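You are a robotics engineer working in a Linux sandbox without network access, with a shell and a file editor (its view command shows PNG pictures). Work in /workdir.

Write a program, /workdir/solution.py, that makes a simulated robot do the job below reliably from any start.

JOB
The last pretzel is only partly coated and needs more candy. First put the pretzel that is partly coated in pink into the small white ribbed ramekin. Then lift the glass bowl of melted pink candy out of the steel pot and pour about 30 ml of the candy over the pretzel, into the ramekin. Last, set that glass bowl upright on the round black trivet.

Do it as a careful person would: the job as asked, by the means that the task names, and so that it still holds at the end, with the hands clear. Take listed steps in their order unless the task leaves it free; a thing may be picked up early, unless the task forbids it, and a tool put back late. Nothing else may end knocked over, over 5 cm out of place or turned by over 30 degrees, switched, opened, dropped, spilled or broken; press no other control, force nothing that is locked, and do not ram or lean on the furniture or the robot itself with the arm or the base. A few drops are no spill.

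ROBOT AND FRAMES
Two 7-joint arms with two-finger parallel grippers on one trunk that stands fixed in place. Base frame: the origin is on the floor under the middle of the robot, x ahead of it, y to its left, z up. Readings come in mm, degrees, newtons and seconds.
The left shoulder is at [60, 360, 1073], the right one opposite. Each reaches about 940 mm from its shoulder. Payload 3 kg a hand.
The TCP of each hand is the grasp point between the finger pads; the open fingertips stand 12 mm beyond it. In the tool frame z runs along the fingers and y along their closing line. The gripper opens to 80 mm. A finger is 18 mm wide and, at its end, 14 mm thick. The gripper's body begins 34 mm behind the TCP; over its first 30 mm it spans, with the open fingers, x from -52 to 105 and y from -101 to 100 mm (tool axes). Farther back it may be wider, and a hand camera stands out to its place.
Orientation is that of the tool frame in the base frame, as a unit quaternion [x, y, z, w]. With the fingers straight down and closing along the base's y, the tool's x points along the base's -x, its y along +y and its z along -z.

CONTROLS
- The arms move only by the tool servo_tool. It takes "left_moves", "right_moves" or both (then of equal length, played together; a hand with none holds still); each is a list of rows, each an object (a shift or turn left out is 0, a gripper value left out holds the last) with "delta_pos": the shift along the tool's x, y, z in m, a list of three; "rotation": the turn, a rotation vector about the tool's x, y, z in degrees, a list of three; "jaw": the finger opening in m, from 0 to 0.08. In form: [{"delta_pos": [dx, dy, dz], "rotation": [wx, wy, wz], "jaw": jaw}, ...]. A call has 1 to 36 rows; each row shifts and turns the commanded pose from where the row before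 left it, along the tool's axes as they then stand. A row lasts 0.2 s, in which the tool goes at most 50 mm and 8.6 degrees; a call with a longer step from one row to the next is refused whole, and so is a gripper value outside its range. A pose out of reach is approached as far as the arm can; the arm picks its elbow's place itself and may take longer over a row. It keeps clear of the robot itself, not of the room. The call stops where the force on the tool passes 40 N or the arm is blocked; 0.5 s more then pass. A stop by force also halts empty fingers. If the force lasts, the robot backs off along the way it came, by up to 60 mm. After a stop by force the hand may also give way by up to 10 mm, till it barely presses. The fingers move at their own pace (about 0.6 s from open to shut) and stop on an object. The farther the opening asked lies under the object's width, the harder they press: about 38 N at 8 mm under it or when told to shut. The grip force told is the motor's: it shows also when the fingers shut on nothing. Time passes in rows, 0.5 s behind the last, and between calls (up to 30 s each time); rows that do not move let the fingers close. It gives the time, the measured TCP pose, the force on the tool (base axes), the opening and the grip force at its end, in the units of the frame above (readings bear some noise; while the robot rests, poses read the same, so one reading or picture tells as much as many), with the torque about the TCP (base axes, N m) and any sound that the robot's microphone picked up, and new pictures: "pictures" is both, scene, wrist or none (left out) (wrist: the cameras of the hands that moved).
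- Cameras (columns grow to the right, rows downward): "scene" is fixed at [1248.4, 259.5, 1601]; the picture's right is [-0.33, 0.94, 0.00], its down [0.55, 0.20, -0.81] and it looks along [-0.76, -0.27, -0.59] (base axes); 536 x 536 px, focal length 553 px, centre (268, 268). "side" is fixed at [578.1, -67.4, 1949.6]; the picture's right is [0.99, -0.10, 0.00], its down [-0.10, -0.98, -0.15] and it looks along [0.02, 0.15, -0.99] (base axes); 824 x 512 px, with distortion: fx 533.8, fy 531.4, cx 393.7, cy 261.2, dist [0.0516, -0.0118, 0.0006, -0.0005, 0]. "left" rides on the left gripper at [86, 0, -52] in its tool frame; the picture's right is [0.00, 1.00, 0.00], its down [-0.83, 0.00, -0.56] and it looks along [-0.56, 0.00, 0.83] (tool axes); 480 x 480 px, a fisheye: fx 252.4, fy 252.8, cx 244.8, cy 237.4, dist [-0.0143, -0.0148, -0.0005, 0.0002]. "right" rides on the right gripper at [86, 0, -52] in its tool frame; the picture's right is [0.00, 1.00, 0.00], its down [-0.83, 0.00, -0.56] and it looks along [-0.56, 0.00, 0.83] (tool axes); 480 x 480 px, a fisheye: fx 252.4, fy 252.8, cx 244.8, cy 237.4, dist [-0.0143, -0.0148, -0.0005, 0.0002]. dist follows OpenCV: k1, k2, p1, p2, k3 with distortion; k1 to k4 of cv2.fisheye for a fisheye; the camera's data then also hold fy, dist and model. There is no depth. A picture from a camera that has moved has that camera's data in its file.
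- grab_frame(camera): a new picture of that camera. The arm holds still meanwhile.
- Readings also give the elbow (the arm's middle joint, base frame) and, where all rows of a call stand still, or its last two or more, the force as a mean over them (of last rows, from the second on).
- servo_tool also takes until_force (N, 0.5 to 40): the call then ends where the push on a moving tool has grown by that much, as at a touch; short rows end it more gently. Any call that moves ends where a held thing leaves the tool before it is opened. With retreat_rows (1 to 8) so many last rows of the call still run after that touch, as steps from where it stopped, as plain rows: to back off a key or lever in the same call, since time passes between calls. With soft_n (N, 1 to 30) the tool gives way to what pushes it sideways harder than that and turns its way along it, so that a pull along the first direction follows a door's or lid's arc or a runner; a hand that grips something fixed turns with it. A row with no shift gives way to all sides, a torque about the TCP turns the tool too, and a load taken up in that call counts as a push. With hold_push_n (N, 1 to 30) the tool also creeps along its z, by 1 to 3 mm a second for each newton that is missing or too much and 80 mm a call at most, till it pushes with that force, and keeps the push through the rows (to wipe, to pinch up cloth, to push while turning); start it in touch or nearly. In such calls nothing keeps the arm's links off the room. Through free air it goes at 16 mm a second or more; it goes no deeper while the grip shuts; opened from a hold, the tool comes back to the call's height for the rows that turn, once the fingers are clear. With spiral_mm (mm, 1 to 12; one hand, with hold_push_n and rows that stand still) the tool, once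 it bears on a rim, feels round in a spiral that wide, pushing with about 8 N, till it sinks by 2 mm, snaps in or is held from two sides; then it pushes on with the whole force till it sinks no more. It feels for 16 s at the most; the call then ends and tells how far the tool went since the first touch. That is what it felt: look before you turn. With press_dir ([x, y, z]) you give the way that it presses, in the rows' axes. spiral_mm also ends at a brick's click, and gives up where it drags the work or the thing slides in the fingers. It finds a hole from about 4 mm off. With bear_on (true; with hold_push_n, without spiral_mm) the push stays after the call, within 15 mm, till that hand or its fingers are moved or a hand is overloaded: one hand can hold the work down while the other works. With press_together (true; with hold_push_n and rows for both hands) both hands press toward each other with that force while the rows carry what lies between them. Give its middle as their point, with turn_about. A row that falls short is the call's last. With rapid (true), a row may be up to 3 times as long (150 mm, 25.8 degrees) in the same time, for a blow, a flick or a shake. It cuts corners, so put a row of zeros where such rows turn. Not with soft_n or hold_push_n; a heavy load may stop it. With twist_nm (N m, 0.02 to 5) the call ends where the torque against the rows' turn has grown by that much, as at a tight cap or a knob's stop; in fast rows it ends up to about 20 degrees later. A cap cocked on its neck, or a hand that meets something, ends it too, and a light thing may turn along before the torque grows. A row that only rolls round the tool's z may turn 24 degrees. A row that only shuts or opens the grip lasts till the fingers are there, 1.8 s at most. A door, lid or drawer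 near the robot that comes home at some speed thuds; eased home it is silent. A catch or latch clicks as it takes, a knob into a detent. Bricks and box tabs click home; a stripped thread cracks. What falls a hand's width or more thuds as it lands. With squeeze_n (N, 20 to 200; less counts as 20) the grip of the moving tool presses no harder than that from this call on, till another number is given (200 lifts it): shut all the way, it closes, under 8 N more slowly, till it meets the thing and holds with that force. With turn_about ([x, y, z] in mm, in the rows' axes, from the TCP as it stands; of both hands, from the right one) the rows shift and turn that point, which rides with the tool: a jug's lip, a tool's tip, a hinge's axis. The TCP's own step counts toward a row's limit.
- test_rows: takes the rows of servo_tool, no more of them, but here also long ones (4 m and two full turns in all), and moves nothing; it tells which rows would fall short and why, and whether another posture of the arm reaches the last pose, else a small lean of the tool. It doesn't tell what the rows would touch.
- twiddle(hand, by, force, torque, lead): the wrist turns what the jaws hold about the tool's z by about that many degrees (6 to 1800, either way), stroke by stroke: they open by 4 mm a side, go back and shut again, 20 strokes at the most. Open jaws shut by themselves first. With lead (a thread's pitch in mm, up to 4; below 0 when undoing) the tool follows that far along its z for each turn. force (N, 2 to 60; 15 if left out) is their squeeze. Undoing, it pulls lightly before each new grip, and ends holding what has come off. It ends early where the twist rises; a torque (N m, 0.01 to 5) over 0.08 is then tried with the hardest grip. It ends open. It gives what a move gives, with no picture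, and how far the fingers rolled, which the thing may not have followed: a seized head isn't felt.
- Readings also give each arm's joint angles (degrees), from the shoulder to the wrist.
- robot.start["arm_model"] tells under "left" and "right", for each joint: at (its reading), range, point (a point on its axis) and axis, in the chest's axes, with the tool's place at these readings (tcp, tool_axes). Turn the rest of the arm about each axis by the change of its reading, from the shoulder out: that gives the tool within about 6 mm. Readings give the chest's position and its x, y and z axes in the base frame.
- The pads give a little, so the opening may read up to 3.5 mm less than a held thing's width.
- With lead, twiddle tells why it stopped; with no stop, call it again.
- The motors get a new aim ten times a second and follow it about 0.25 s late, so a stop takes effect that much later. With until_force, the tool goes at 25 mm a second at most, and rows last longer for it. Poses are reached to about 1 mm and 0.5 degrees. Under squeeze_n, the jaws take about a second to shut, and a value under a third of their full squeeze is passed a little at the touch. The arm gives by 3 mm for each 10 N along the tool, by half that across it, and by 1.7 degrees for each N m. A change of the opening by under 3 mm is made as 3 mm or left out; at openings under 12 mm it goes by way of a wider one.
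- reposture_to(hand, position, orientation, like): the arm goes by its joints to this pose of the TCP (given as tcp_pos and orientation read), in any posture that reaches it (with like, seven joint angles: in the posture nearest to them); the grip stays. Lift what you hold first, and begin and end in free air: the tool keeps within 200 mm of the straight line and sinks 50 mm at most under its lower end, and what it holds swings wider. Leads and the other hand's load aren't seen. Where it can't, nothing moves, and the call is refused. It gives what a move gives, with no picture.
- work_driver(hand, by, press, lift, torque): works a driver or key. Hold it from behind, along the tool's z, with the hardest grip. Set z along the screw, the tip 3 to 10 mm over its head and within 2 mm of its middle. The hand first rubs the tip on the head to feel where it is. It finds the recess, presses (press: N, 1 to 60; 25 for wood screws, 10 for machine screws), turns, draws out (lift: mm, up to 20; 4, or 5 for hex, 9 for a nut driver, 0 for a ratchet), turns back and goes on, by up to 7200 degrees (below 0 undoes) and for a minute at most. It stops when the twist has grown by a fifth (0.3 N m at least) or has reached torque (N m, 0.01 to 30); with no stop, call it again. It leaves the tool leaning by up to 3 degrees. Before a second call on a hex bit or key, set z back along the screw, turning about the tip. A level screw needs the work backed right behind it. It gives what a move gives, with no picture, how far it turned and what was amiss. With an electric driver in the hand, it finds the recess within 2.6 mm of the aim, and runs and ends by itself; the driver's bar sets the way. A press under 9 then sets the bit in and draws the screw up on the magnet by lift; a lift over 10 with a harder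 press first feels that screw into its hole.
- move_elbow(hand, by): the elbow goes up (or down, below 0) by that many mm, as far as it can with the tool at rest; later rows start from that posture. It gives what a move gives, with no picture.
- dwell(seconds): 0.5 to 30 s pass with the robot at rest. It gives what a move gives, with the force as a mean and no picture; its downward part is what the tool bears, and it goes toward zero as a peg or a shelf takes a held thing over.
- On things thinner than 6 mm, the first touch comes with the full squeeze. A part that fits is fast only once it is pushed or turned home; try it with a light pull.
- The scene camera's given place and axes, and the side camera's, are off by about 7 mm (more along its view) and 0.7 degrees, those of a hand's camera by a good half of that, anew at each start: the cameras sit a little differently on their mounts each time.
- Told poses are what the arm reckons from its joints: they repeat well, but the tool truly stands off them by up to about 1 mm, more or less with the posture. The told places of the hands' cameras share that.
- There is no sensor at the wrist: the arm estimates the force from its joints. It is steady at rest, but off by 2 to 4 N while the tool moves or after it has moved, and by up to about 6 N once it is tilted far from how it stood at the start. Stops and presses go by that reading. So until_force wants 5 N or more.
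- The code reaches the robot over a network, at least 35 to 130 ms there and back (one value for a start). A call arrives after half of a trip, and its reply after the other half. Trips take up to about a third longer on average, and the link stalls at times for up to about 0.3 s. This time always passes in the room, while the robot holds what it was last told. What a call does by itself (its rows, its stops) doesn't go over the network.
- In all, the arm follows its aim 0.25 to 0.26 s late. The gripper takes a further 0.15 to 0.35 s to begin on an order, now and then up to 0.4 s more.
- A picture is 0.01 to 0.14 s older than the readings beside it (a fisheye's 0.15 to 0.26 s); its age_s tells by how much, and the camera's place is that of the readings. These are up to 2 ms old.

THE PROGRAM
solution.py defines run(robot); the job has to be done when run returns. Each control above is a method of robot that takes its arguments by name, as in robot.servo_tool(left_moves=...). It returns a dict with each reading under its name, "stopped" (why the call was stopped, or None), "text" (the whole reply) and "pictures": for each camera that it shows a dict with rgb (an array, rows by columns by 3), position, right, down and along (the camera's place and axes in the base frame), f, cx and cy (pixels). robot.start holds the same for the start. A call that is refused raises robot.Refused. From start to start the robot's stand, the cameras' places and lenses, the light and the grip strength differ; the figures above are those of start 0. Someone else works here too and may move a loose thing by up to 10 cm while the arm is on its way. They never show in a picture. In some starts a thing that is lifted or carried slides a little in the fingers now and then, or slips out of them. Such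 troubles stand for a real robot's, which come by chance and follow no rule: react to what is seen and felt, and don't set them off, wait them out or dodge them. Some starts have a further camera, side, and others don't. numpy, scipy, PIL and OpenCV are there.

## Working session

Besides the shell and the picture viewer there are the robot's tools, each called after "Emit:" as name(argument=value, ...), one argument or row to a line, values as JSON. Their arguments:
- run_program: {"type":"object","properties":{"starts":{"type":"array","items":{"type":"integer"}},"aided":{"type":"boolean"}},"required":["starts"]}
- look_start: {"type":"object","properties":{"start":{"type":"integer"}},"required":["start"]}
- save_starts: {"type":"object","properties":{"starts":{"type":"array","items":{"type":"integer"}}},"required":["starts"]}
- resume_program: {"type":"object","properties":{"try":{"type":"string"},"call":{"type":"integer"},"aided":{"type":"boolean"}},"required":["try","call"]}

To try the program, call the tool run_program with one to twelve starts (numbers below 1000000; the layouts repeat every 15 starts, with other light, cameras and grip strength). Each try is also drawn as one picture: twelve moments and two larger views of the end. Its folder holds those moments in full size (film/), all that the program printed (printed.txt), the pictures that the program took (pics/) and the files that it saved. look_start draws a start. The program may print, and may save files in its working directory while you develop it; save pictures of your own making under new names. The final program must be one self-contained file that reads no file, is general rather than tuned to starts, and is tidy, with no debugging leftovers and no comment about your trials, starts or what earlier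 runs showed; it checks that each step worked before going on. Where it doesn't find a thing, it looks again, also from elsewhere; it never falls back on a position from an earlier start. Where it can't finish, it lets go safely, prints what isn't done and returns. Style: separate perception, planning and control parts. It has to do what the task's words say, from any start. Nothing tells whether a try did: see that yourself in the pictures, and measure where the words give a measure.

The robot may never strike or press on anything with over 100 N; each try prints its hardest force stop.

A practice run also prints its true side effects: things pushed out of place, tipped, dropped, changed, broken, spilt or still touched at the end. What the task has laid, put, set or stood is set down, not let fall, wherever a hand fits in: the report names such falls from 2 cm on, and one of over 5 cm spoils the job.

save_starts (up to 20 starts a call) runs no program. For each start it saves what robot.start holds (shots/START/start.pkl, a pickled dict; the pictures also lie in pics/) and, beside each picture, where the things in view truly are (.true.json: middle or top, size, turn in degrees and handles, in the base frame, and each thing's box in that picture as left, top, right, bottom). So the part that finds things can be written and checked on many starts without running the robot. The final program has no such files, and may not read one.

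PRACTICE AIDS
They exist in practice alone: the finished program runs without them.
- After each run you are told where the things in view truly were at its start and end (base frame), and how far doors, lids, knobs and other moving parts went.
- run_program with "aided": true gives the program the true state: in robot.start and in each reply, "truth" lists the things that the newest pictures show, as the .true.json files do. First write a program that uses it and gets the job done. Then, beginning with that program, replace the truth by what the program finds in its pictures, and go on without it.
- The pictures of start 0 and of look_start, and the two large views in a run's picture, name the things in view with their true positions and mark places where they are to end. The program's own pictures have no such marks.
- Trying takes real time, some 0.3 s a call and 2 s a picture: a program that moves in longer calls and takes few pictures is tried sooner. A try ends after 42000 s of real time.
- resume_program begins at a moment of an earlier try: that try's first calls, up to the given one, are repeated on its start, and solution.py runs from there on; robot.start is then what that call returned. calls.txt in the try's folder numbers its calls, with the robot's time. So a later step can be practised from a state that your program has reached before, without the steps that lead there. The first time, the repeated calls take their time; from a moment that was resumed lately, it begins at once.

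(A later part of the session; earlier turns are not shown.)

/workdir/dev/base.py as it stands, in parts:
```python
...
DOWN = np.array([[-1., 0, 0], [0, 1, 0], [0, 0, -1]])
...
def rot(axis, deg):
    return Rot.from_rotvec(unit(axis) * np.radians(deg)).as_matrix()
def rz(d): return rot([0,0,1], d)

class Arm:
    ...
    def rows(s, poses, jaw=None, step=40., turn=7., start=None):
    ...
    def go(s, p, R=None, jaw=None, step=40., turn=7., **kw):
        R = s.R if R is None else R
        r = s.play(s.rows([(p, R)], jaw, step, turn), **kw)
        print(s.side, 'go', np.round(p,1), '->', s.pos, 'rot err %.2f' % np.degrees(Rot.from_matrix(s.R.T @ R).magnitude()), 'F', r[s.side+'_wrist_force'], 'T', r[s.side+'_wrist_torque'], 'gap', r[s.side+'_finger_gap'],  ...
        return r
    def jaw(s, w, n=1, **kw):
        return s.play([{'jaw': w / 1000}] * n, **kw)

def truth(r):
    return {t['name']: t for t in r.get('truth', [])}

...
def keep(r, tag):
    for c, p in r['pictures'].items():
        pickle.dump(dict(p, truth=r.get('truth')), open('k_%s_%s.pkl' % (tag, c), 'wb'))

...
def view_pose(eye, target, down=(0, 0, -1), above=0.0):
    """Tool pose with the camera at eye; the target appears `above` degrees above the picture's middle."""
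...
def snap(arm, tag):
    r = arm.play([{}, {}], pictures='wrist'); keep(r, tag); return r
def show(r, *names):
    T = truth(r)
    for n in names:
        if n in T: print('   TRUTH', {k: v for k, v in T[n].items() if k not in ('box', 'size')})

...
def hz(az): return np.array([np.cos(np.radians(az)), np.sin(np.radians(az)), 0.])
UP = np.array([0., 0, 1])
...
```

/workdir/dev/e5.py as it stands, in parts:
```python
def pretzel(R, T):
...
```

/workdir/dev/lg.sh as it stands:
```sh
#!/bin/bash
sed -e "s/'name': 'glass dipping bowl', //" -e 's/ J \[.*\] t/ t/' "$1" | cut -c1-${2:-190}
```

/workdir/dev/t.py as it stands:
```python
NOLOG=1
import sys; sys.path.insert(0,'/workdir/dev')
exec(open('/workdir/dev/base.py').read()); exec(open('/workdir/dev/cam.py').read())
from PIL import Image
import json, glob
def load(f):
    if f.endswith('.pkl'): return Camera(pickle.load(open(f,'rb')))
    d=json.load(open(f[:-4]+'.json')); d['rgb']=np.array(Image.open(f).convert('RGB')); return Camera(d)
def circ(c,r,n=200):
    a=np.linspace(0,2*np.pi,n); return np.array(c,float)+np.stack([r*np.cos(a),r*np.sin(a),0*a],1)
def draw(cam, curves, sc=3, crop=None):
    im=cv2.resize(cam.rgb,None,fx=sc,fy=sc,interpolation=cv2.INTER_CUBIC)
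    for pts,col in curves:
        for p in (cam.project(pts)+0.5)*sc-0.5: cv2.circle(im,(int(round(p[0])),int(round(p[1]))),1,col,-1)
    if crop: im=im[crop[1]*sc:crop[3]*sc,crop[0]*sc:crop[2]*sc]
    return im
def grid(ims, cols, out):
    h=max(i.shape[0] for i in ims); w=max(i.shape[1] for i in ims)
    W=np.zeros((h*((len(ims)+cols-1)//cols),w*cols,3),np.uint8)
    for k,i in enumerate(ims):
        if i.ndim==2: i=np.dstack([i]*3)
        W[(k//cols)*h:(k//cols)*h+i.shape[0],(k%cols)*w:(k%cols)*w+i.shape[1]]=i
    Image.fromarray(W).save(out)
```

View /workdir/v/a.png

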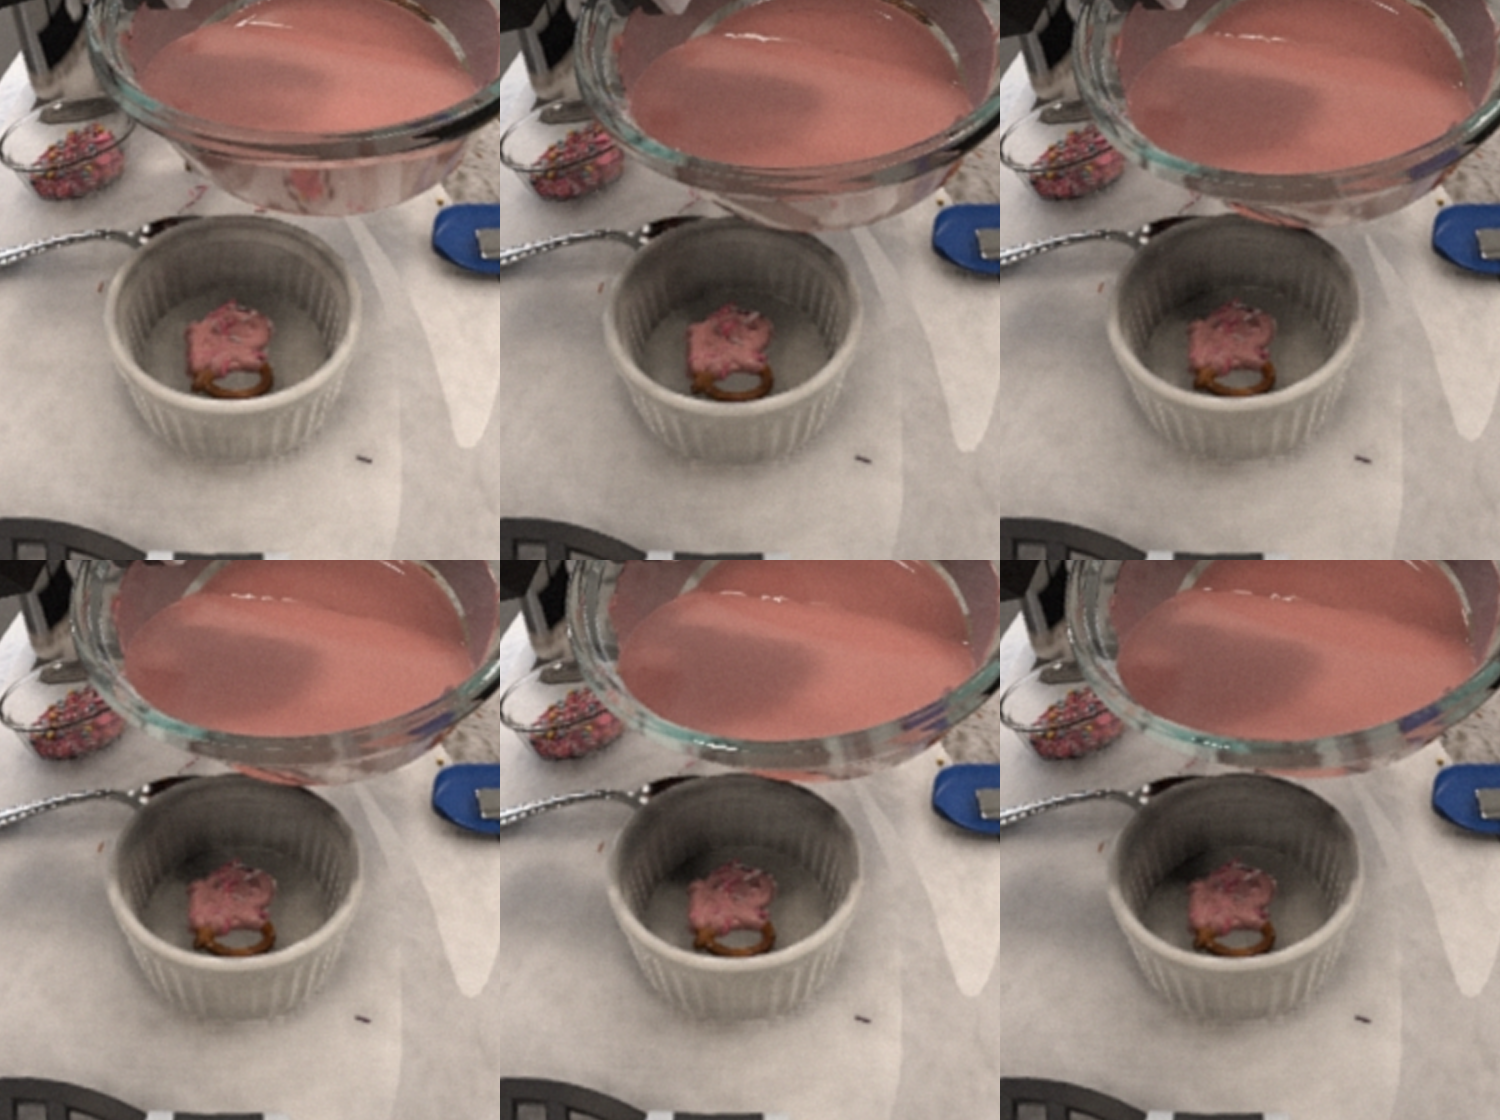

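```bash
cd /workdir; tail -2 runs/007_start1/calls.txt; cat > dev/e7.py <<'E'
def run(robot):
    st = dict(robot.start)
    L, R = Arm(robot, 'left', st), Arm(robot, 'right', st)
    k = np.array([650, -60, 938.])
    Q = rz(240) @ DOWN
    C = Q.T @ np.array([592 - 531.9, 277 - 311., 1076 - 1060.1])
    sag = rot([1, 0, 0], 7); S = sag @ Q.T; C = sag @ C
    d = hz(240)
    def pose(tilt, lip):
        B = rot(np.cross(UP, d), tilt)
        centre = lip - B @ (66 * d)
        Rt = B @ S.T
        return centre - Rt @ C, Rt
    lip = np.array([k[0], k[1], 1032.]) - 8 * d
    for t in (44, 46, 47, 48, 49, 50, 51):
        L.go(*pose(t, lip), step=5, turn=0.5); r = snap(R, 'h%da' % t); show(r, 'glass dipping bowl')
        robot.dwell(seconds=3); r = snap(R, 'h%db' % t)
    r = snap(L, 'g7')
E
cat dev/base.py dev/e7.py > solution.py
```

```text
35 70.9 s servo_tool
36 71.8 s servo_tool
```

Emit:
resume_program(
  try="007_start1",
  call=36,
  aided=true,
)

```text
start 1: the program ran to its end; ended at 119 s after 29 calls; force stops 0; side effects: candy bowl tipped; candy bowl is still touched; picture: runs/008_start1/film.png
truly, at the start (base frame, mm): pink dipped pretzel middle [560.0, -209.0, 937.0], turned -90.0 degrees; ramekin middle [650.0, -60.0, 938.0], turned -90.0 degrees; glass dipping bowl middle [590.0, 277.0, 1038.0], turned -90.0 degrees; trivet middle [560.0, -210.0, 924.0], turned -90.0 degrees; steamer insert middle [599.0, 280.0, 1025.0], turned -79.0 degrees; small glass bowl middle [568.0, 105.0, 934.0], turned -90.0 degrees; steel pot middle [598.0, 280.0, 988.0], turned -80.0 degrees; ribbed spoon middle [581.0, 20.0, 923.0], turned -6.0 degrees; parchment sheet middle [641.0, 26.0, 917.0], its own corners [[489.0, 300.0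, 915.0], [496.0, -271.0, 926.0], [791.0, -192.0, 945.0], [794.0, 300.0, 915.0]], 99% lying open; parchment box lid middle [783.0, -237.0, 956.0], turned to -0.0 degrees (shut 0.0, open 150.0); parchment paper box middle [783.0, -237.0, 935.0], turned -143.0 degrees; dial middle [820.0, -430.0, 963.0], turned to 0.0 degrees (shut 0.0, open 355.0); kitchen scale middle [585.0, -565.0, 924.0], turned -90.0 degrees; kitchen towel middle [639.0, 395.0, 917.0], its own corners [[473.0, 566.0, 917.0], [519.0, 198.0, 917.0], [803.0, 224.0, 917.0], [765.0, 588.0, 917.0]], 100% lying open; kitchen timer middle [820.0, -430.0, 932.0], turned -105.0 degrees; kitchen scale tare button middle [499.0, -620.0, 934.0], slid to -0.0 (shut 0.0, open 2.0)
truly, at the end (base frame, mm): pink dipped pretzel middle [649.0, -59.0, 927.0], turned -95.0 degrees; ramekin middle [651.0, -59.0, 938.0], turned -91.0 degrees; glass dipping bowl middle [682.0, 1.0, 1051.0], turned -92.0 degrees; trivet middle [560.0, -210.0, 924.0], turned -90.0 degrees; ribbed spoon middle [581.0, 20.0, 923.0], turned -6.0 degrees; parchment sheet middle [641.0, 26.0, 918.0], its own corners [[489.0, 300.0, 915.0], [496.0, -271.0, 926.0], [788.0, -187.0, 954.0], [794.0, 300.0, 915.0]], 99% lying open; parchment box lid middle [783.0, -237.0, 956.0], turned to -0.0 degrees (shut 0.0, open 150.0); small glass bowl middle [568.0, 105.0, 934.0], turned -90.0 degrees; parchment paper box middle [783.0, -237.0, 935.0], turned -143.0 degrees; steamer insert middle [599.0, 280.0, 1025.0], turned -80.0 degrees; steel pot middle [599.0, 279.0, 988.0], turned -79.0 degrees; spoon rest middle [870.0, 0.0, 929.0], turned 0.0 degrees; candy-coated spoon middle [868.0, -8.0, 934.0], turned 1.0 degrees; kitchen towel middle [639.0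, 395.0, 917.0], its own corners [[473.0, 566.0, 917.0], [519.0, 198.0, 917.0], [803.0, 224.0, 917.0], [765.0, 588.0, 917.0]], 100% lying open; kitchen scale middle [585.0, -565.0, 924.0], turned -90.0 degrees; plain pretzel middle [874.0, 357.0, 945.0], turned -155.0 degrees
truly, parts that move: parchment box lid turns from 0 (shut) to 150 (open) degrees: -0 at the start, -0 to -0 on the way, -0 at the end; dial turns from 0 (shut) to 355 (open) degrees: 0 at the start, 0 to 0 on the way, 0 at the end; kitchen scale tare button slides from 0 (shut) to 2 (open) mm: -0 at the start, -0 to -0 on the way, -0 at the end
```

```bash
cd /workdir; dev/lg.sh runs/008_start1/log.txt ; python3 - <<'E'
exec(open('/workdir/dev/t.py').read())
d='runs/008_start1/k_'
ims=[draw(load(d+'h%d%s_right.pkl'%(t,s)),[],2,(160,90,320,260)) for t in (46,47,48,49,50,51) for s in 'ab']
grid(ims,4,'v/a.png')
E
```

```text
left go [ 623.2   31.8 1066. ] -> [ 623.5   31.6 1066.7] rot err 0.36 F [0.8, -1.9, -7.7] T [0.39, 0.53, 0.06] gap 7.3 25.0 t 72.8
   TRUTH {'centre': [684.0, 3.0, 1044.0], 'yaw': -94.0, 'tilt': 42, 'foot_top_z': [950.0, 1137.0]}
left go [ 622.6   30.7 1068. ] -> [ 622.6   30.5 1067.9] rot err 0.36 F [1.5, -0.2, -7.2] T [0.3, 0.68, 0.03] gap 7.3 24.9 t 79.7
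   TRUTH {'centre': [683.0, 2.0, 1045.0], 'yaw': -94.0, 'tilt': 44, 'foot_top_z': [951.0, 1139.0]}
left go [ 622.3   30.1 1069. ] -> [ 623.1   29.8 1068.8] rot err 0.48 F [1.8, -1.7, -6.3] T [0.28, 0.72, 0.24] gap 7.3 24.8 t 86.4
   TRUTH {'centre': [684.0, 2.0, 1046.0], 'yaw': -93.0, 'tilt': 45, 'foot_top_z': [951.0, 1140.0]}
left go [ 622.    29.6 1070. ] -> [ 621.4   30.2 1069.4] rot err 0.34 F [1.2, -1.2, -7.8] T [0.38, 0.6, 0.16] gap 7.3 24.8 t 93.0
   TRUTH {'centre': [683.0, 2.0, 1047.0], 'yaw': -93.0, 'tilt': 46, 'foot_top_z': [951.0, 1143.0]}
left go [ 621.7   29.  1070.9] -> [ 621.7   28.9 1072.5] rot err 0.28 F [1.1, -1.6, -7.1] T [0.33, 0.72, 0.11] gap 7.3 25.5 t 99.5
   TRUTH {'centre': [683.0, 2.0, 1049.0], 'yaw': -93.0, 'tilt': 47, 'foot_top_z': [953.0, 1145.0]}
left go [ 621.3   28.4 1071.9] -> [ 621.1   28.4 1071.7] rot err 0.04 F [1.4, -1.1, -4.9] T [0.21, 0.67, 0.02] gap 7.3 25.3 t 106.2
   TRUTH {'centre': [683.0, 1.0, 1049.0], 'yaw': -92.0, 'tilt': 48, 'foot_top_z': [952.0, 1146.0]}
left go [ 621.    27.8 1072.8] -> [ 621.4   27.4 1072.7] rot err 0.12 F [0.6, -1.1, -6.2] T [0.28, 0.7, 0.08] gap 7.3 24.9 t 112.8
   TRUTH {'centre': [683.0, 1.0, 1051.0], 'yaw': -92.0, 'tilt': 49, 'foot_top_z': [953.0, 1148.0]}
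```

View /workdir/v/a.png

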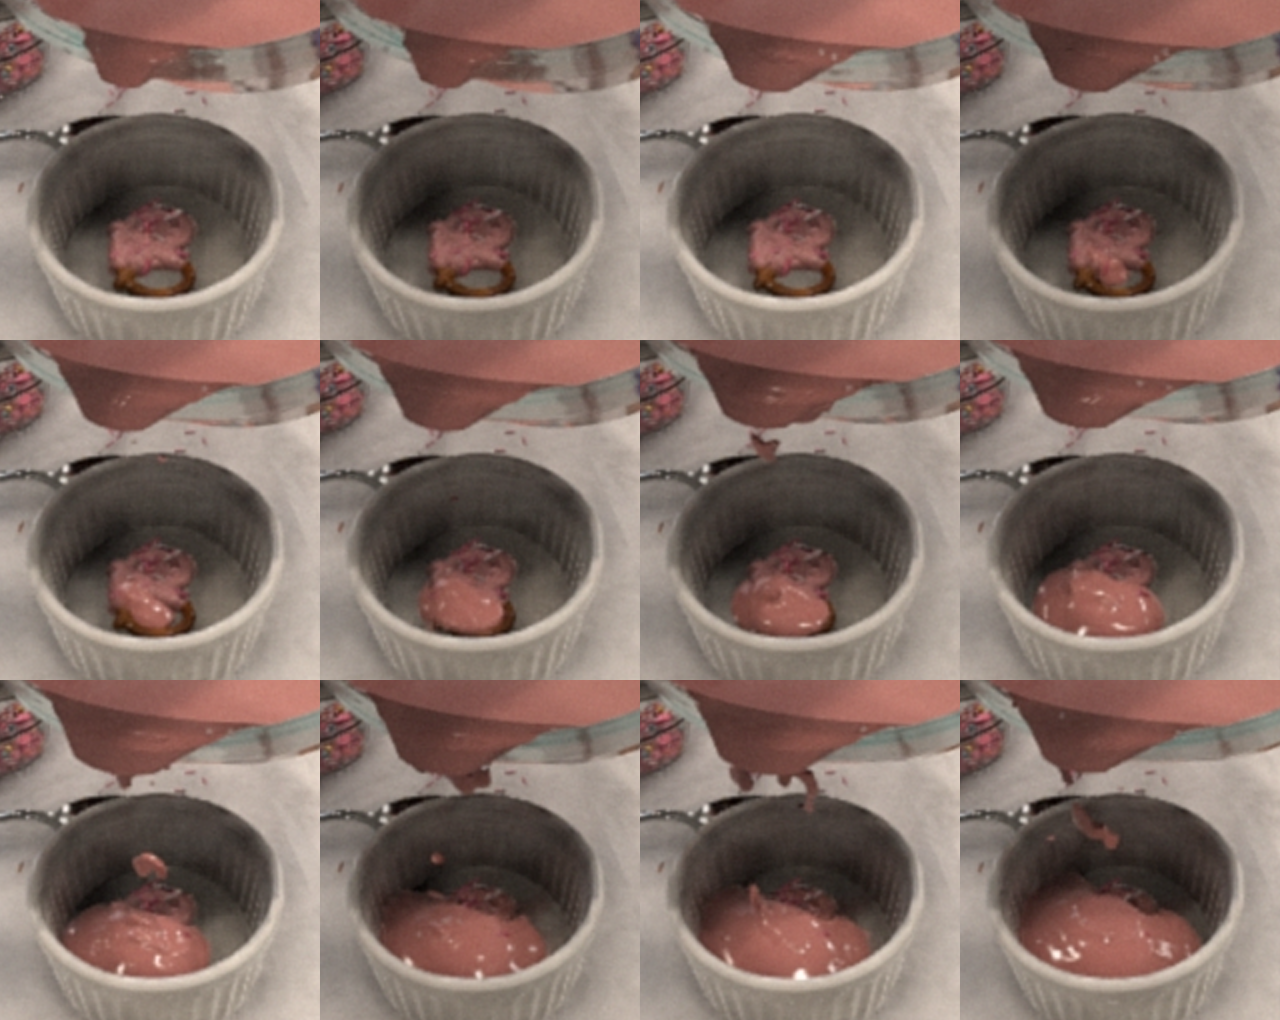

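```bash
cd /workdir; tail -1 runs/008_start1/calls.txt; cat >> dev/base.py <<'E'

def weigh(R, k, scale):
    """practice only: carry the ramekin to the kitchen scale and read it"""
    Q = DOWN
    g = np.array([k[0], k[1] - 42, 953.])
    R.go(g + [0, 0, 110], Q, jaw=22); R.go(g + [0, 0, 30], Q); R.go(g, Q, step=8)
    R.jaw(0, squeeze_n=200); R.go(g + [0, 0, 70], Q, step=15)
    h = np.array([scale[0] + 15, scale[1] - 42, 953. + 19])
    R.go(h + [0, 0, 50], Q, step=25); R.go(h, Q, step=8); R.jaw(22); R.go(h + [0, 0, 60], Q)
    c = np.array([scale[0] - 60, scale[1], 933.])
    R.go(*view_pose(c + [-60, 0, 150], c, down=(1, 0, 0), above=10)); return snap(R, 'scale')
E
cat > dev/e8.py <<'E'
def run(robot):
    st = dict(robot.start)
    L, R = Arm(robot, 'left', st), Arm(robot, 'right', st)
    k = np.array([651, -59, 938.])
    Q = rz(240) @ DOWN
    C = Q.T @ np.array([592 - 531.9, 277 - 311., 1076 - 1060.1])
    sag = rot([1, 0, 0], 7); S = sag @ Q.T; C = sag @ C
    d = hz(240)
    def pose(tilt, lip):
        B = rot(np.cross(UP, d), tilt)
        centre = lip - B @ (66 * d)
        Rt = B @ S.T
        return centre - Rt @ C, Rt
    lip = np.array([k[0], k[1], 1040.]) - 10 * d
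    L.go(*pose(35, lip), step=5, turn=3); r = snap(R, 'i0'); r = snap(R, 'i1')
    lip[2] = 1052
    L.go(*pose(2, lip), step=5, turn=4); r = snap(R, 'i2'); show(r, 'glass dipping bowl')
    robot.dwell(seconds=3); r = snap(R, 'i3')
    robot.dwell(seconds=6); r = snap(R, 'i4')
    L.go(L.pos + [0, 0, 30]); L.go(L.pos + [0, 60, 0], step=20)
    c = np.array([k[0], k[1], 935.])
    for i, (el, az, dist) in enumerate([(80, 262, 170), (45, 262, 190), (45, 200, 190)]):
        e = np.radians(el)
        R.go(*view_pose(c + dist * (np.cos(e) * hz(az) + np.sin(e) * UP), c, down=hz(az) * np.sin(e) - UP * np.cos(e), above=8)); r = snap(R, 'j%d' % i)
    R.go(R.pos + [0, -50, 60])
    weigh(R, k, [585, -565])
E
cat dev/base.py dev/e8.py > solution.py
```

```text
65 119.3 s servo_tool
```

Emit:
resume_program(
  try="008_start1",
  call=65,
  aided=true,
)

```text
start 1: the program ran to its end; ended at 175 s after 29 calls; force stops 0; side effects: ramekin was pushed out of place; candy bowl is still touched; picture: runs/009_start1/film.png
truly, at the start (base frame, mm): pink dipped pretzel middle [560.0, -209.0, 937.0], turned -90.0 degrees; ramekin middle [650.0, -60.0, 938.0], turned -90.0 degrees; glass dipping bowl middle [590.0, 277.0, 1038.0], turned -90.0 degrees; trivet middle [560.0, -210.0, 924.0], turned -90.0 degrees; steamer insert middle [599.0, 280.0, 1025.0], turned -79.0 degrees; small glass bowl middle [568.0, 105.0, 934.0], turned -90.0 degrees; steel pot middle [598.0, 280.0, 988.0], turned -80.0 degrees; ribbed spoon middle [581.0, 20.0, 923.0], turned -6.0 degrees; parchment sheet middle [641.0, 26.0, 917.0], its own corners [[489.0, 300.0, 915.0], [496.0, -271.0, 926.0], [791.0, -192.0, 945.0], [794.0, 300.0, 915.0]], 99% lying open;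 parchment box lid middle [783.0, -237.0, 956.0], turned to -0.0 degrees (shut 0.0, open 150.0); parchment paper box middle [783.0, -237.0, 935.0], turned -143.0 degrees; dial middle [820.0, -430.0, 963.0], turned to 0.0 degrees (shut 0.0, open 355.0); kitchen scale middle [585.0, -565.0, 924.0], turned -90.0 degrees; kitchen towel middle [639.0, 395.0, 917.0], its own corners [[473.0, 566.0, 917.0], [519.0, 198.0, 917.0], [803.0, 224.0, 917.0], [765.0, 588.0, 917.0]], 100% lying open; kitchen timer middle [820.0, -430.0, 932.0], turned -105.0 degrees; kitchen scale tare button middle [499.0, -620.0, 934.0], slid to -0.0 (shut 0.0, open 2.0)
truly, at the end (base frame, mm): pink dipped pretzel middle [600.0, -564.0, 945.0], turned -93.0 degrees; ramekin middle [600.0, -567.0, 956.0], turned -90.0 degrees; glass dipping bowl middle [685.0, 68.0, 1035.0], turned -90.0 degrees; trivet middle [560.0, -210.0, 924.0], turned -90.0 degrees; kitchen scale middle [585.0, -565.0, 924.0], turned -90.0 degrees; kitchen scale tare button middle [499.0, -620.0, 934.0], slid to -0.0 (shut 0.0, open 2.0); small glass bowl middle [568.0, 105.0, 934.0], turned -90.0 degrees; parchment sheet middle [641.0, 26.0, 917.0], its own corners [[489.0, 300.0, 915.0], [496.0, -271.0, 926.0], [786.0, -187.0, 955.0], [794.0, 300.0, 915.0]], 99% lying open; ribbed spoon middle [581.0, 20.0, 923.0], turned -6.0 degrees; steamer insert middle [599.0, 280.0, 1025.0], turned -80.0 degrees; steel pot middle [599.0, 279.0, 988.0], turned -79.0 degrees; lid middle [800.0, -575.0, 974.0], turned -87.0 degrees; treat box middle [800.0, -575.0, 945.0], turned -87.0 degrees; dial middle [820.0, -430.0, 963.0], turned to 0.0 degrees (shut 0.0, open 355.0); spoon rest middle [870.0, 0.0, 929.0], turned 0.0 degrees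; kitchen timer middle [820.0, -430.0, 932.0], turned -105.0 degrees
truly, parts that move: parchment box lid turns from 0 (shut) to 150 (open) degrees: -0 at the start, -0 to -0 on the way, -0 at the end; dial turns from 0 (shut) to 355 (open) degrees: 0 at the start, 0 to 0 on the way, 0 at the end; kitchen scale tare button slides from 0 (shut) to 2 (open) mm: -0 at the start, -0 to -0 on the way, -0 at the end
```

```bash
cd /workdir; dev/lg.sh runs/009_start1/log.txt 150 | head -9; python3 - <<'E'
exec(open('/workdir/dev/t.py').read())
d='runs/009_start1/k_'
ims=[draw(load(d+n+'_right.pkl'),[],2,(150,80,330,280)) for n in ['i0','i2','i3','i4']]+[draw(load(d+n+'_right.pkl'),[],2,(155,110,335,310)) for n in ['j0','j1','j2','scale']]
grid(ims,4,'v/a.png')
E
```

```text
left go [ 627.5   38.5 1064.5] -> [ 627.9   39.  1065.8] rot err 0.28 F [0.2, -2.3, -7.8] T [0.54, 0.44, 0.16] gap 7.3 25.0 t 121.1
left go [ 629.2   41.3 1038.4] -> [ 628.9   41.1 1038.4] rot err 0.37 F [-0.2, -0.9, -7.4] T [0.38, 0.45, -0.07] gap 7.0 25.5 t 125.4
   TRUTH {'centre': [687.0, 8.0, 1013.0], 'yaw': -91.0, 'tilt': 4, 'foot_top_z': [969.0, 1057.0]}
left go [ 628.8   41.2 1067.9] -> [ 628.5   41.3 1067.1] rot err 0.62 F [0.6, -0.1, -9.8] T [0.23, 0.47, -0.02] gap 7.0 25.1 t 139.3
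left go [ 628.5  101.3 1067.1] -> [ 628.4  100.7 1067.9] rot err 0.00 F [0.9, 0.0, -8.6] T [0.22, 0.47, -0.06] gap 7.0 25.4 t 140.5
right go [ 641.5 -126.4 1009.6] -> [ 641.9 -126.1 1009.7] rot err 0.30 F [-0.5, 0.6, -0.4] T [0.08, -0.09, -0.07] gap 0.0 10.8 t 142.2
right go [ 635.3 -170.6  971.2] -> [ 635.2 -170.9  971.4] rot err 0.12 F [0.7, 0.4, -1.5] T [0.29, -0.05, 0.24] gap 0.0 10.7 t 145.0
right go [545.1 -97.5 971.2] -> [ 559.2 -110.   972.5] rot err 10.32 F [0.7, -0.1, -0.3] T [-0.11, -0.17, 0.05] gap 0.0 10.2 t 150.1
right go [ 559.7 -160.2 1032.3] -> [ 559.5 -159.3 1032.3] rot err 0.16 F [0.7, 1.3, -1.4] T [0.14, 0.02, -0.02] gap 0.0 10.4 t 152.0
```

View /workdir/v/a.png

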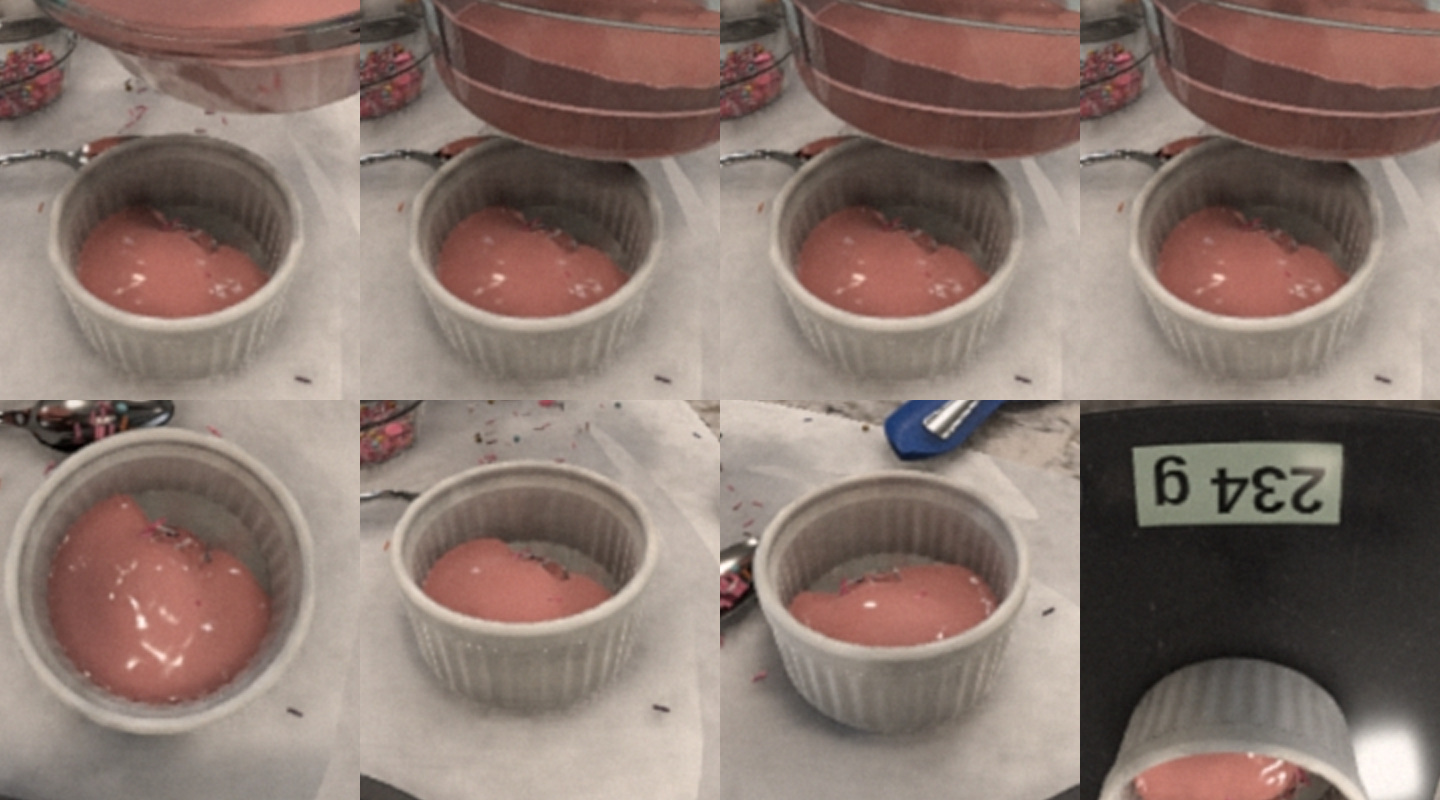

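```bash
cd /workdir; sed -n '1,13p' dev/e5.py > dev/pz.py; cat > dev/e9.py <<'E'
def run(robot):
    st = dict(robot.start)
    L, R = Arm(robot, 'left', st), Arm(robot, 'right', st)
    T = truth(robot.start)
    k = np.array(T['ramekin']['centre'])
    L.go(L.pos + [0, 150, 0])
    c = np.array([k[0], k[1], 935.])
    R.go([k[0] - 50, k[1] - 100, 1120], jaw=0)
    for i, (el, az, dist) in enumerate([(88, 180, 170), (70, 180, 170), (45, 200, 190), (45, 262, 190), (65, 262, 170)]):
        e = np.radians(el)
        R.go(*view_pose(c + dist * (np.cos(e) * hz(az) + np.sin(e) * UP), c, down=hz(az) * np.sin(e) - UP * np.cos(e), above=8)); r = snap(R, 'j%d' % i)
    R.go(R.pos + [0, -50, 60]); R.go(R.pos, DOWN)
    pretzel(R, T)
    weigh(R, k, [k[0] - 65, -565])
E
cat dev/base.py dev/pz.py dev/e9.py > solution.py
```

```text
(no output)
```

Emit:
run_program(
  starts=[1],
  aided=true,
)

```text
start 1: the program crashed; ended at 0 s after 0 calls; force stops 0; side effects: none; picture: runs/010_start1/film.png
truly, at the start (base frame, mm): pink dipped pretzel middle [560.0, -209.0, 937.0], turned -90.0 degrees; ramekin middle [650.0, -60.0, 938.0], turned -90.0 degrees; glass dipping bowl middle [590.0, 277.0, 1038.0], turned -90.0 degrees; trivet middle [560.0, -210.0, 924.0], turned -90.0 degrees; steamer insert middle [599.0, 280.0, 1025.0], turned -79.0 degrees; small glass bowl middle [568.0, 105.0, 934.0], turned -90.0 degrees; steel pot middle [598.0, 280.0, 988.0], turned -80.0 degrees; ribbed spoon middle [581.0, 20.0, 923.0], turned -6.0 degrees; parchment sheet middle [641.0, 26.0, 917.0], its own corners [[489.0, 300.0, 915.0], [496.0, -271.0, 926.0], [791.0, -192.0, 945.0], [794.0, 300.0, 915.0]], 99% lying open; parchment box lid middle [783.0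, -237.0, 956.0], turned to -0.0 degrees (shut 0.0, open 150.0); parchment paper box middle [783.0, -237.0, 935.0], turned -143.0 degrees; dial middle [820.0, -430.0, 963.0], turned to 0.0 degrees (shut 0.0, open 355.0); kitchen scale middle [585.0, -565.0, 924.0], turned -90.0 degrees; kitchen towel middle [639.0, 395.0, 917.0], its own corners [[473.0, 566.0, 917.0], [519.0, 198.0, 917.0], [803.0, 224.0, 917.0], [765.0, 588.0, 917.0]], 100% lying open; kitchen timer middle [820.0, -430.0, 932.0], turned -105.0 degrees; kitchen scale tare button middle [499.0, -620.0, 934.0], slid to -0.0 (shut 0.0, open 2.0)
truly, at the end (base frame, mm): pink dipped pretzel middle [560.0, -209.0, 937.0], turned -90.0 degrees; ramekin middle [650.0, -60.0, 938.0], turned -90.0 degrees; glass dipping bowl middle [590.0, 277.0, 1038.0], turned -90.0 degrees; trivet middle [560.0, -210.0, 924.0], turned -90.0 degrees; steamer insert middle [599.0, 280.0, 1025.0], turned -79.0 degrees; small glass bowl middle [568.0, 105.0, 934.0], turned -90.0 degrees; steel pot middle [598.0, 280.0, 988.0], turned -80.0 degrees; ribbed spoon middle [581.0, 20.0, 923.0], turned -6.0 degrees; parchment sheet middle [641.0, 26.0, 917.0], its own corners [[489.0, 300.0, 915.0], [496.0, -271.0, 926.0], [791.0, -192.0, 945.0], [794.0, 300.0, 915.0]], 99% lying open; parchment box lid middle [783.0, -237.0, 956.0], turned to -0.0 degrees (shut 0.0, open 150.0); parchment paper box middle [783.0, -237.0, 935.0], turned -143.0 degrees; dial middle [820.0, -430.0, 963.0], turned to 0.0 degrees (shut 0.0, open 355.0); kitchen scale middle [585.0, -565.0, 924.0], turned -90.0 degrees; kitchen towel middle [639.0, 395.0, 917.0], its own corners [[473.0, 566.0, 917.0], [519.0, 198.0, 917.0], [803.0, 224.0, 917.0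], [765.0, 588.0, 917.0]], 100% lying open; kitchen timer middle [820.0, -430.0, 932.0], turned -105.0 degrees; kitchen scale tare button middle [499.0, -620.0, 934.0], slid to -0.0 (shut 0.0, open 2.0)
truly, parts that move: parchment box lid turns from 0 (shut) to 150 (open) degrees: -0 at the start, -0 to -0 on the way, -0 at the end; dial turns from 0 (shut) to 355 (open) degrees: 0 at the start, 0 to 0 on the way, 0 at the end; kitchen scale tare button slides from 0 (shut) to 2 (open) mm: -0 at the start, -0 to -0 on the way, -0 at the end
Traceback (most recent call last):
  File "solution.py", line 109
    def run(robot):
    ^^^
IndentationError: expected an indented block after function definition on line 108
```

```bash
cd /workdir; sed -n '1,12p' dev/e5.py > dev/pz.py; cat dev/base.py dev/pz.py dev/e9.py > solution.py; python3 -m py_compile solution.py && echo ok
```

```text
ok
```

Emit:
run_program(
  starts=[1],
  aided=true,
)

```text
start 1: the program ran to its end; ended at 59 s after 33 calls; force stops 0; side effects: ramekin was pushed out of place; picture: runs/011_start1/film.png
truly, at the start (base frame, mm): pink dipped pretzel middle [560.0, -209.0, 937.0], turned -90.0 degrees; ramekin middle [650.0, -60.0, 938.0], turned -90.0 degrees; glass dipping bowl middle [590.0, 277.0, 1038.0], turned -90.0 degrees; trivet middle [560.0, -210.0, 924.0], turned -90.0 degrees; steamer insert middle [599.0, 280.0, 1025.0], turned -79.0 degrees; small glass bowl middle [568.0, 105.0, 934.0], turned -90.0 degrees; steel pot middle [598.0, 280.0, 988.0], turned -80.0 degrees; ribbed spoon middle [581.0, 20.0, 923.0], turned -6.0 degrees; parchment sheet middle [641.0, 26.0, 917.0], its own corners [[489.0, 300.0, 915.0], [496.0, -271.0, 926.0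], [791.0, -192.0, 945.0], [794.0, 300.0, 915.0]], 99% lying open; parchment box lid middle [783.0, -237.0, 956.0], turned to -0.0 degrees (shut 0.0, open 150.0); parchment paper box middle [783.0, -237.0, 935.0], turned -143.0 degrees; dial middle [820.0, -430.0, 963.0], turned to 0.0 degrees (shut 0.0, open 355.0); kitchen scale middle [585.0, -565.0, 924.0], turned -90.0 degrees; kitchen towel middle [639.0, 395.0, 917.0], its own corners [[473.0, 566.0, 917.0], [519.0, 198.0, 917.0], [803.0, 224.0, 917.0], [765.0, 588.0, 917.0]], 100% lying open; kitchen timer middle [820.0, -430.0, 932.0], turned -105.0 degrees; kitchen scale tare button middle [499.0, -620.0, 934.0], slid to -0.0 (shut 0.0, open 2.0)
truly, at the end (base frame, mm): pink dipped pretzel middle [598.0, -565.0, 945.0], turned -92.0 degrees; ramekin middle [600.0, -566.0, 956.0], turned -90.0 degrees; glass dipping bowl middle [590.0, 277.0, 1038.0], turned -90.0 degrees; trivet middle [560.0, -210.0, 924.0], turned -90.0 degrees; kitchen scale middle [585.0, -565.0, 924.0], turned -90.0 degrees; kitchen scale tare button middle [499.0, -620.0, 934.0], slid to -0.0 (shut 0.0, open 2.0); steamer insert middle [599.0, 280.0, 1025.0], turned -79.0 degrees; steel pot middle [598.0, 280.0, 988.0], turned -80.0 degrees; lid middle [800.0, -575.0, 974.0], turned -87.0 degrees; treat box middle [800.0, -575.0, 945.0], turned -87.0 degrees; dial middle [820.0, -430.0, 963.0], turned to 0.0 degrees (shut 0.0, open 355.0); fourth island drawer middle [683.0, -422.0, 778.0], slid to 0.0 (shut 0.0, open 420.0); kitchen timer middle [820.0, -430.0, 932.0], turned -105.0 degrees; kitchen towel middle [639.0, 395.0, 917.0], its own corners [[473.0, 566.0, 917.0], [519.0, 198.0, 917.0], [803.0, 224.0, 917.0], [765.0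, 588.0, 917.0]], 100% lying open; small glass bowl middle [568.0, 105.0, 934.0], turned -90.0 degrees; ribbed spoon middle [581.0, 20.0, 923.0], turned -6.0 degrees
truly, parts that move: parchment box lid turns from 0 (shut) to 150 (open) degrees: -0 at the start, -0 to -0 on the way, -0 at the end; dial turns from 0 (shut) to 355 (open) degrees: 0 at the start, 0 to 0 on the way, 0 at the end; kitchen scale tare button slides from 0 (shut) to 2 (open) mm: -0 at the start, -0 to -0 on the way, -0 at the end; fourth island drawer slides from 0 (shut) to 420 (open) mm: 0 at the start, 0 to 0 on the way, 0 at the end
```

```bash
cd /workdir; python3 - <<'E'
exec(open('/workdir/dev/t.py').read())
d='runs/011_start1/k_'
k=[650,-60]
cv=[(circ(k+[961],42,40),(0,255,0)),(circ(k+[921],35,40),(0,0,255))]
ims=[draw(load(d+n+'_right.pkl'),cv,3,(165,120,325,280)) for n in ['j0','j1','j2','j3','j4']]+[draw(load(d+'scale_right.pkl'),[],3,(165,120,325,280))]
grid(ims,3,'v/a.png')
E
```

```text
(no output)
```

View /workdir/v/a.png

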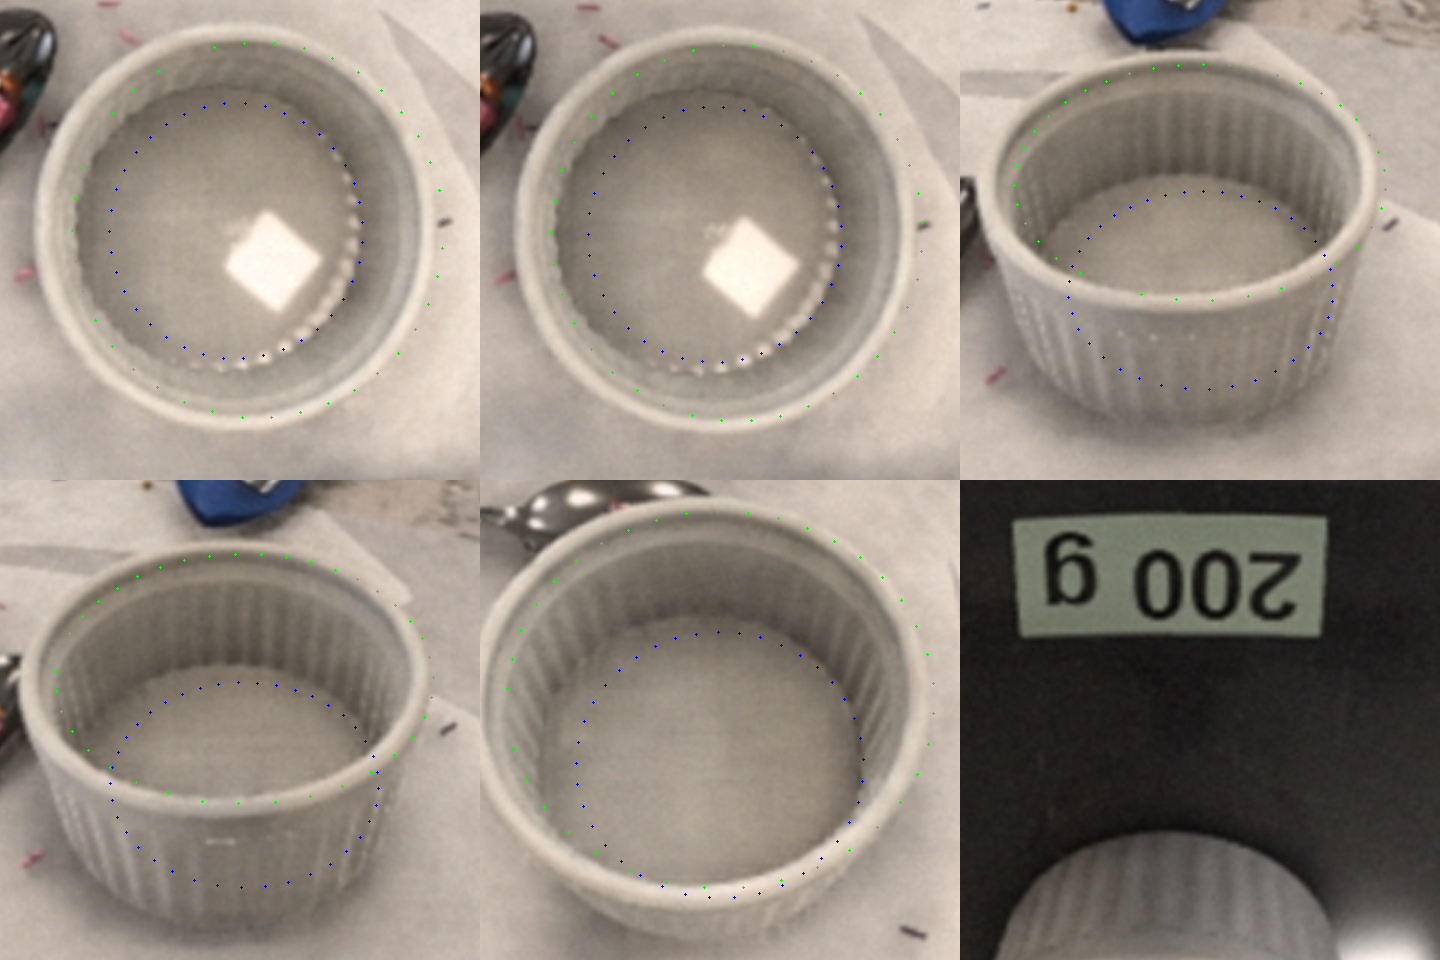

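```bash
cd /workdir; cat > dev/e10.py <<'E'
def both(L, R, pl, pr, tag):
    a, b = L.rows([pl], step=45, turn=8), R.rows([pr], step=45, turn=8)
    n = max(len(a), len(b)) + 2
    a, b = a + [{}] * (n - len(a)), b + [{}] * (n - len(b))
    r = L.robot.servo_tool(left_moves=a, right_moves=b, pictures='wrist'); L.state.update(r); keep(r, tag)
    print(tag, L.pos, R.pos, r['stopped'], r['left_joint angles'], r['right_joint angles'])
def run(robot):
    st = dict(robot.start); keep(st, 'c0')
    L, R = Arm(robot, 'left', st), Arm(robot, 'right', st)
    T = truth(robot.start)
    b = np.array(T['glass dipping bowl']['centre']); k = np.array(T['ramekin']['centre']); pz = np.array(T['pink dipped pretzel']['centre'])
    for i, (x, z, yaw, tilt) in enumerate([(540, 1220, 0, 20), (620, 1200, 90, 0), (620, 1210, 175, 25)]):
        both(L, R, ([x, 250, z], rz(-yaw) @ rot([0, 1, 0], tilt) @ DOWN), ([x, -210, z - 40], rz(yaw) @ rot([0, 1, 0], tilt) @ DOWN), 'c%d' % (i + 1))
    for i, (off, z) in enumerate([(0, 1240), (55, 1220)]):
        L.go(*view_pose([b[0] + off, b[1], z], [b[0], b[1], 1040], down=(-1, 0, 0), above=10)); snap(L, 'b%d' % i)
    L.go([500, 300, 1250], rz(-170) @ DOWN)
    Q = rz(90) @ DOWN
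    R.go(*view_pose([pz[0], pz[1] - 30, 1110], pz, down=(0, 1, 0), above=10)); r = snap(R, 'p0'); show(r, 'pink dipped pretzel', 'ramekin', 'trivet')
    R.go(*view_pose([k[0], k[1] - 20, 1130], k, down=(0, 1, 0), above=15)); r = snap(R, 'r0'); show(r, 'pink dipped pretzel', 'ramekin', 'trivet')
    T.update(truth(r)); pz = np.array(T['pink dipped pretzel']['centre'])
    R.go([pz[0], pz[1], 1000], Q, jaw=56); r = snap(R, 'p1'); show(r, 'pink dipped pretzel', 'ramekin', 'trivet')
    T.update(truth(r)); pz = np.array(T['pink dipped pretzel']['centre'])
    R.go([pz[0], pz[1], pz[2] + 10], Q, step=10); r = snap(R, 'p2'); show(r, 'pink dipped pretzel')
    r = R.jaw(0, squeeze_n=20)
    R.go([pz[0], pz[1], 1030], Q, step=20); r = snap(R, 'p3'); show(r, 'pink dipped pretzel', 'ramekin')
    T.update(truth(r)); k = np.array(T['ramekin']['centre'])
    R.go([k[0], k[1], 1030], Q); r = snap(R, 'p4'); show(r, 'pink dipped pretzel', 'ramekin')
    T.update(truth(r)); k = np.array(T['ramekin']['centre'])
    R.go([k[0], k[1], 990], Q)
    r = R.go([k[0], k[1], 949], Q, step=8)
    R.jaw(r['right_finger_gap'] + 5)
    R.go([k[0], k[1], 1040], Q, step=15)
    R.go(*view_pose([k[0], k[1] - 20, 1130], k, down=(0, 1, 0), above=15)); r = snap(R, 'r1'); show(r, 'pink dipped pretzel', 'ramekin', 'trivet')
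E
cat dev/base.py dev/e10.py > solution.py; python3 -m py_compile solution.py && echo ok
```

```text
ok
```

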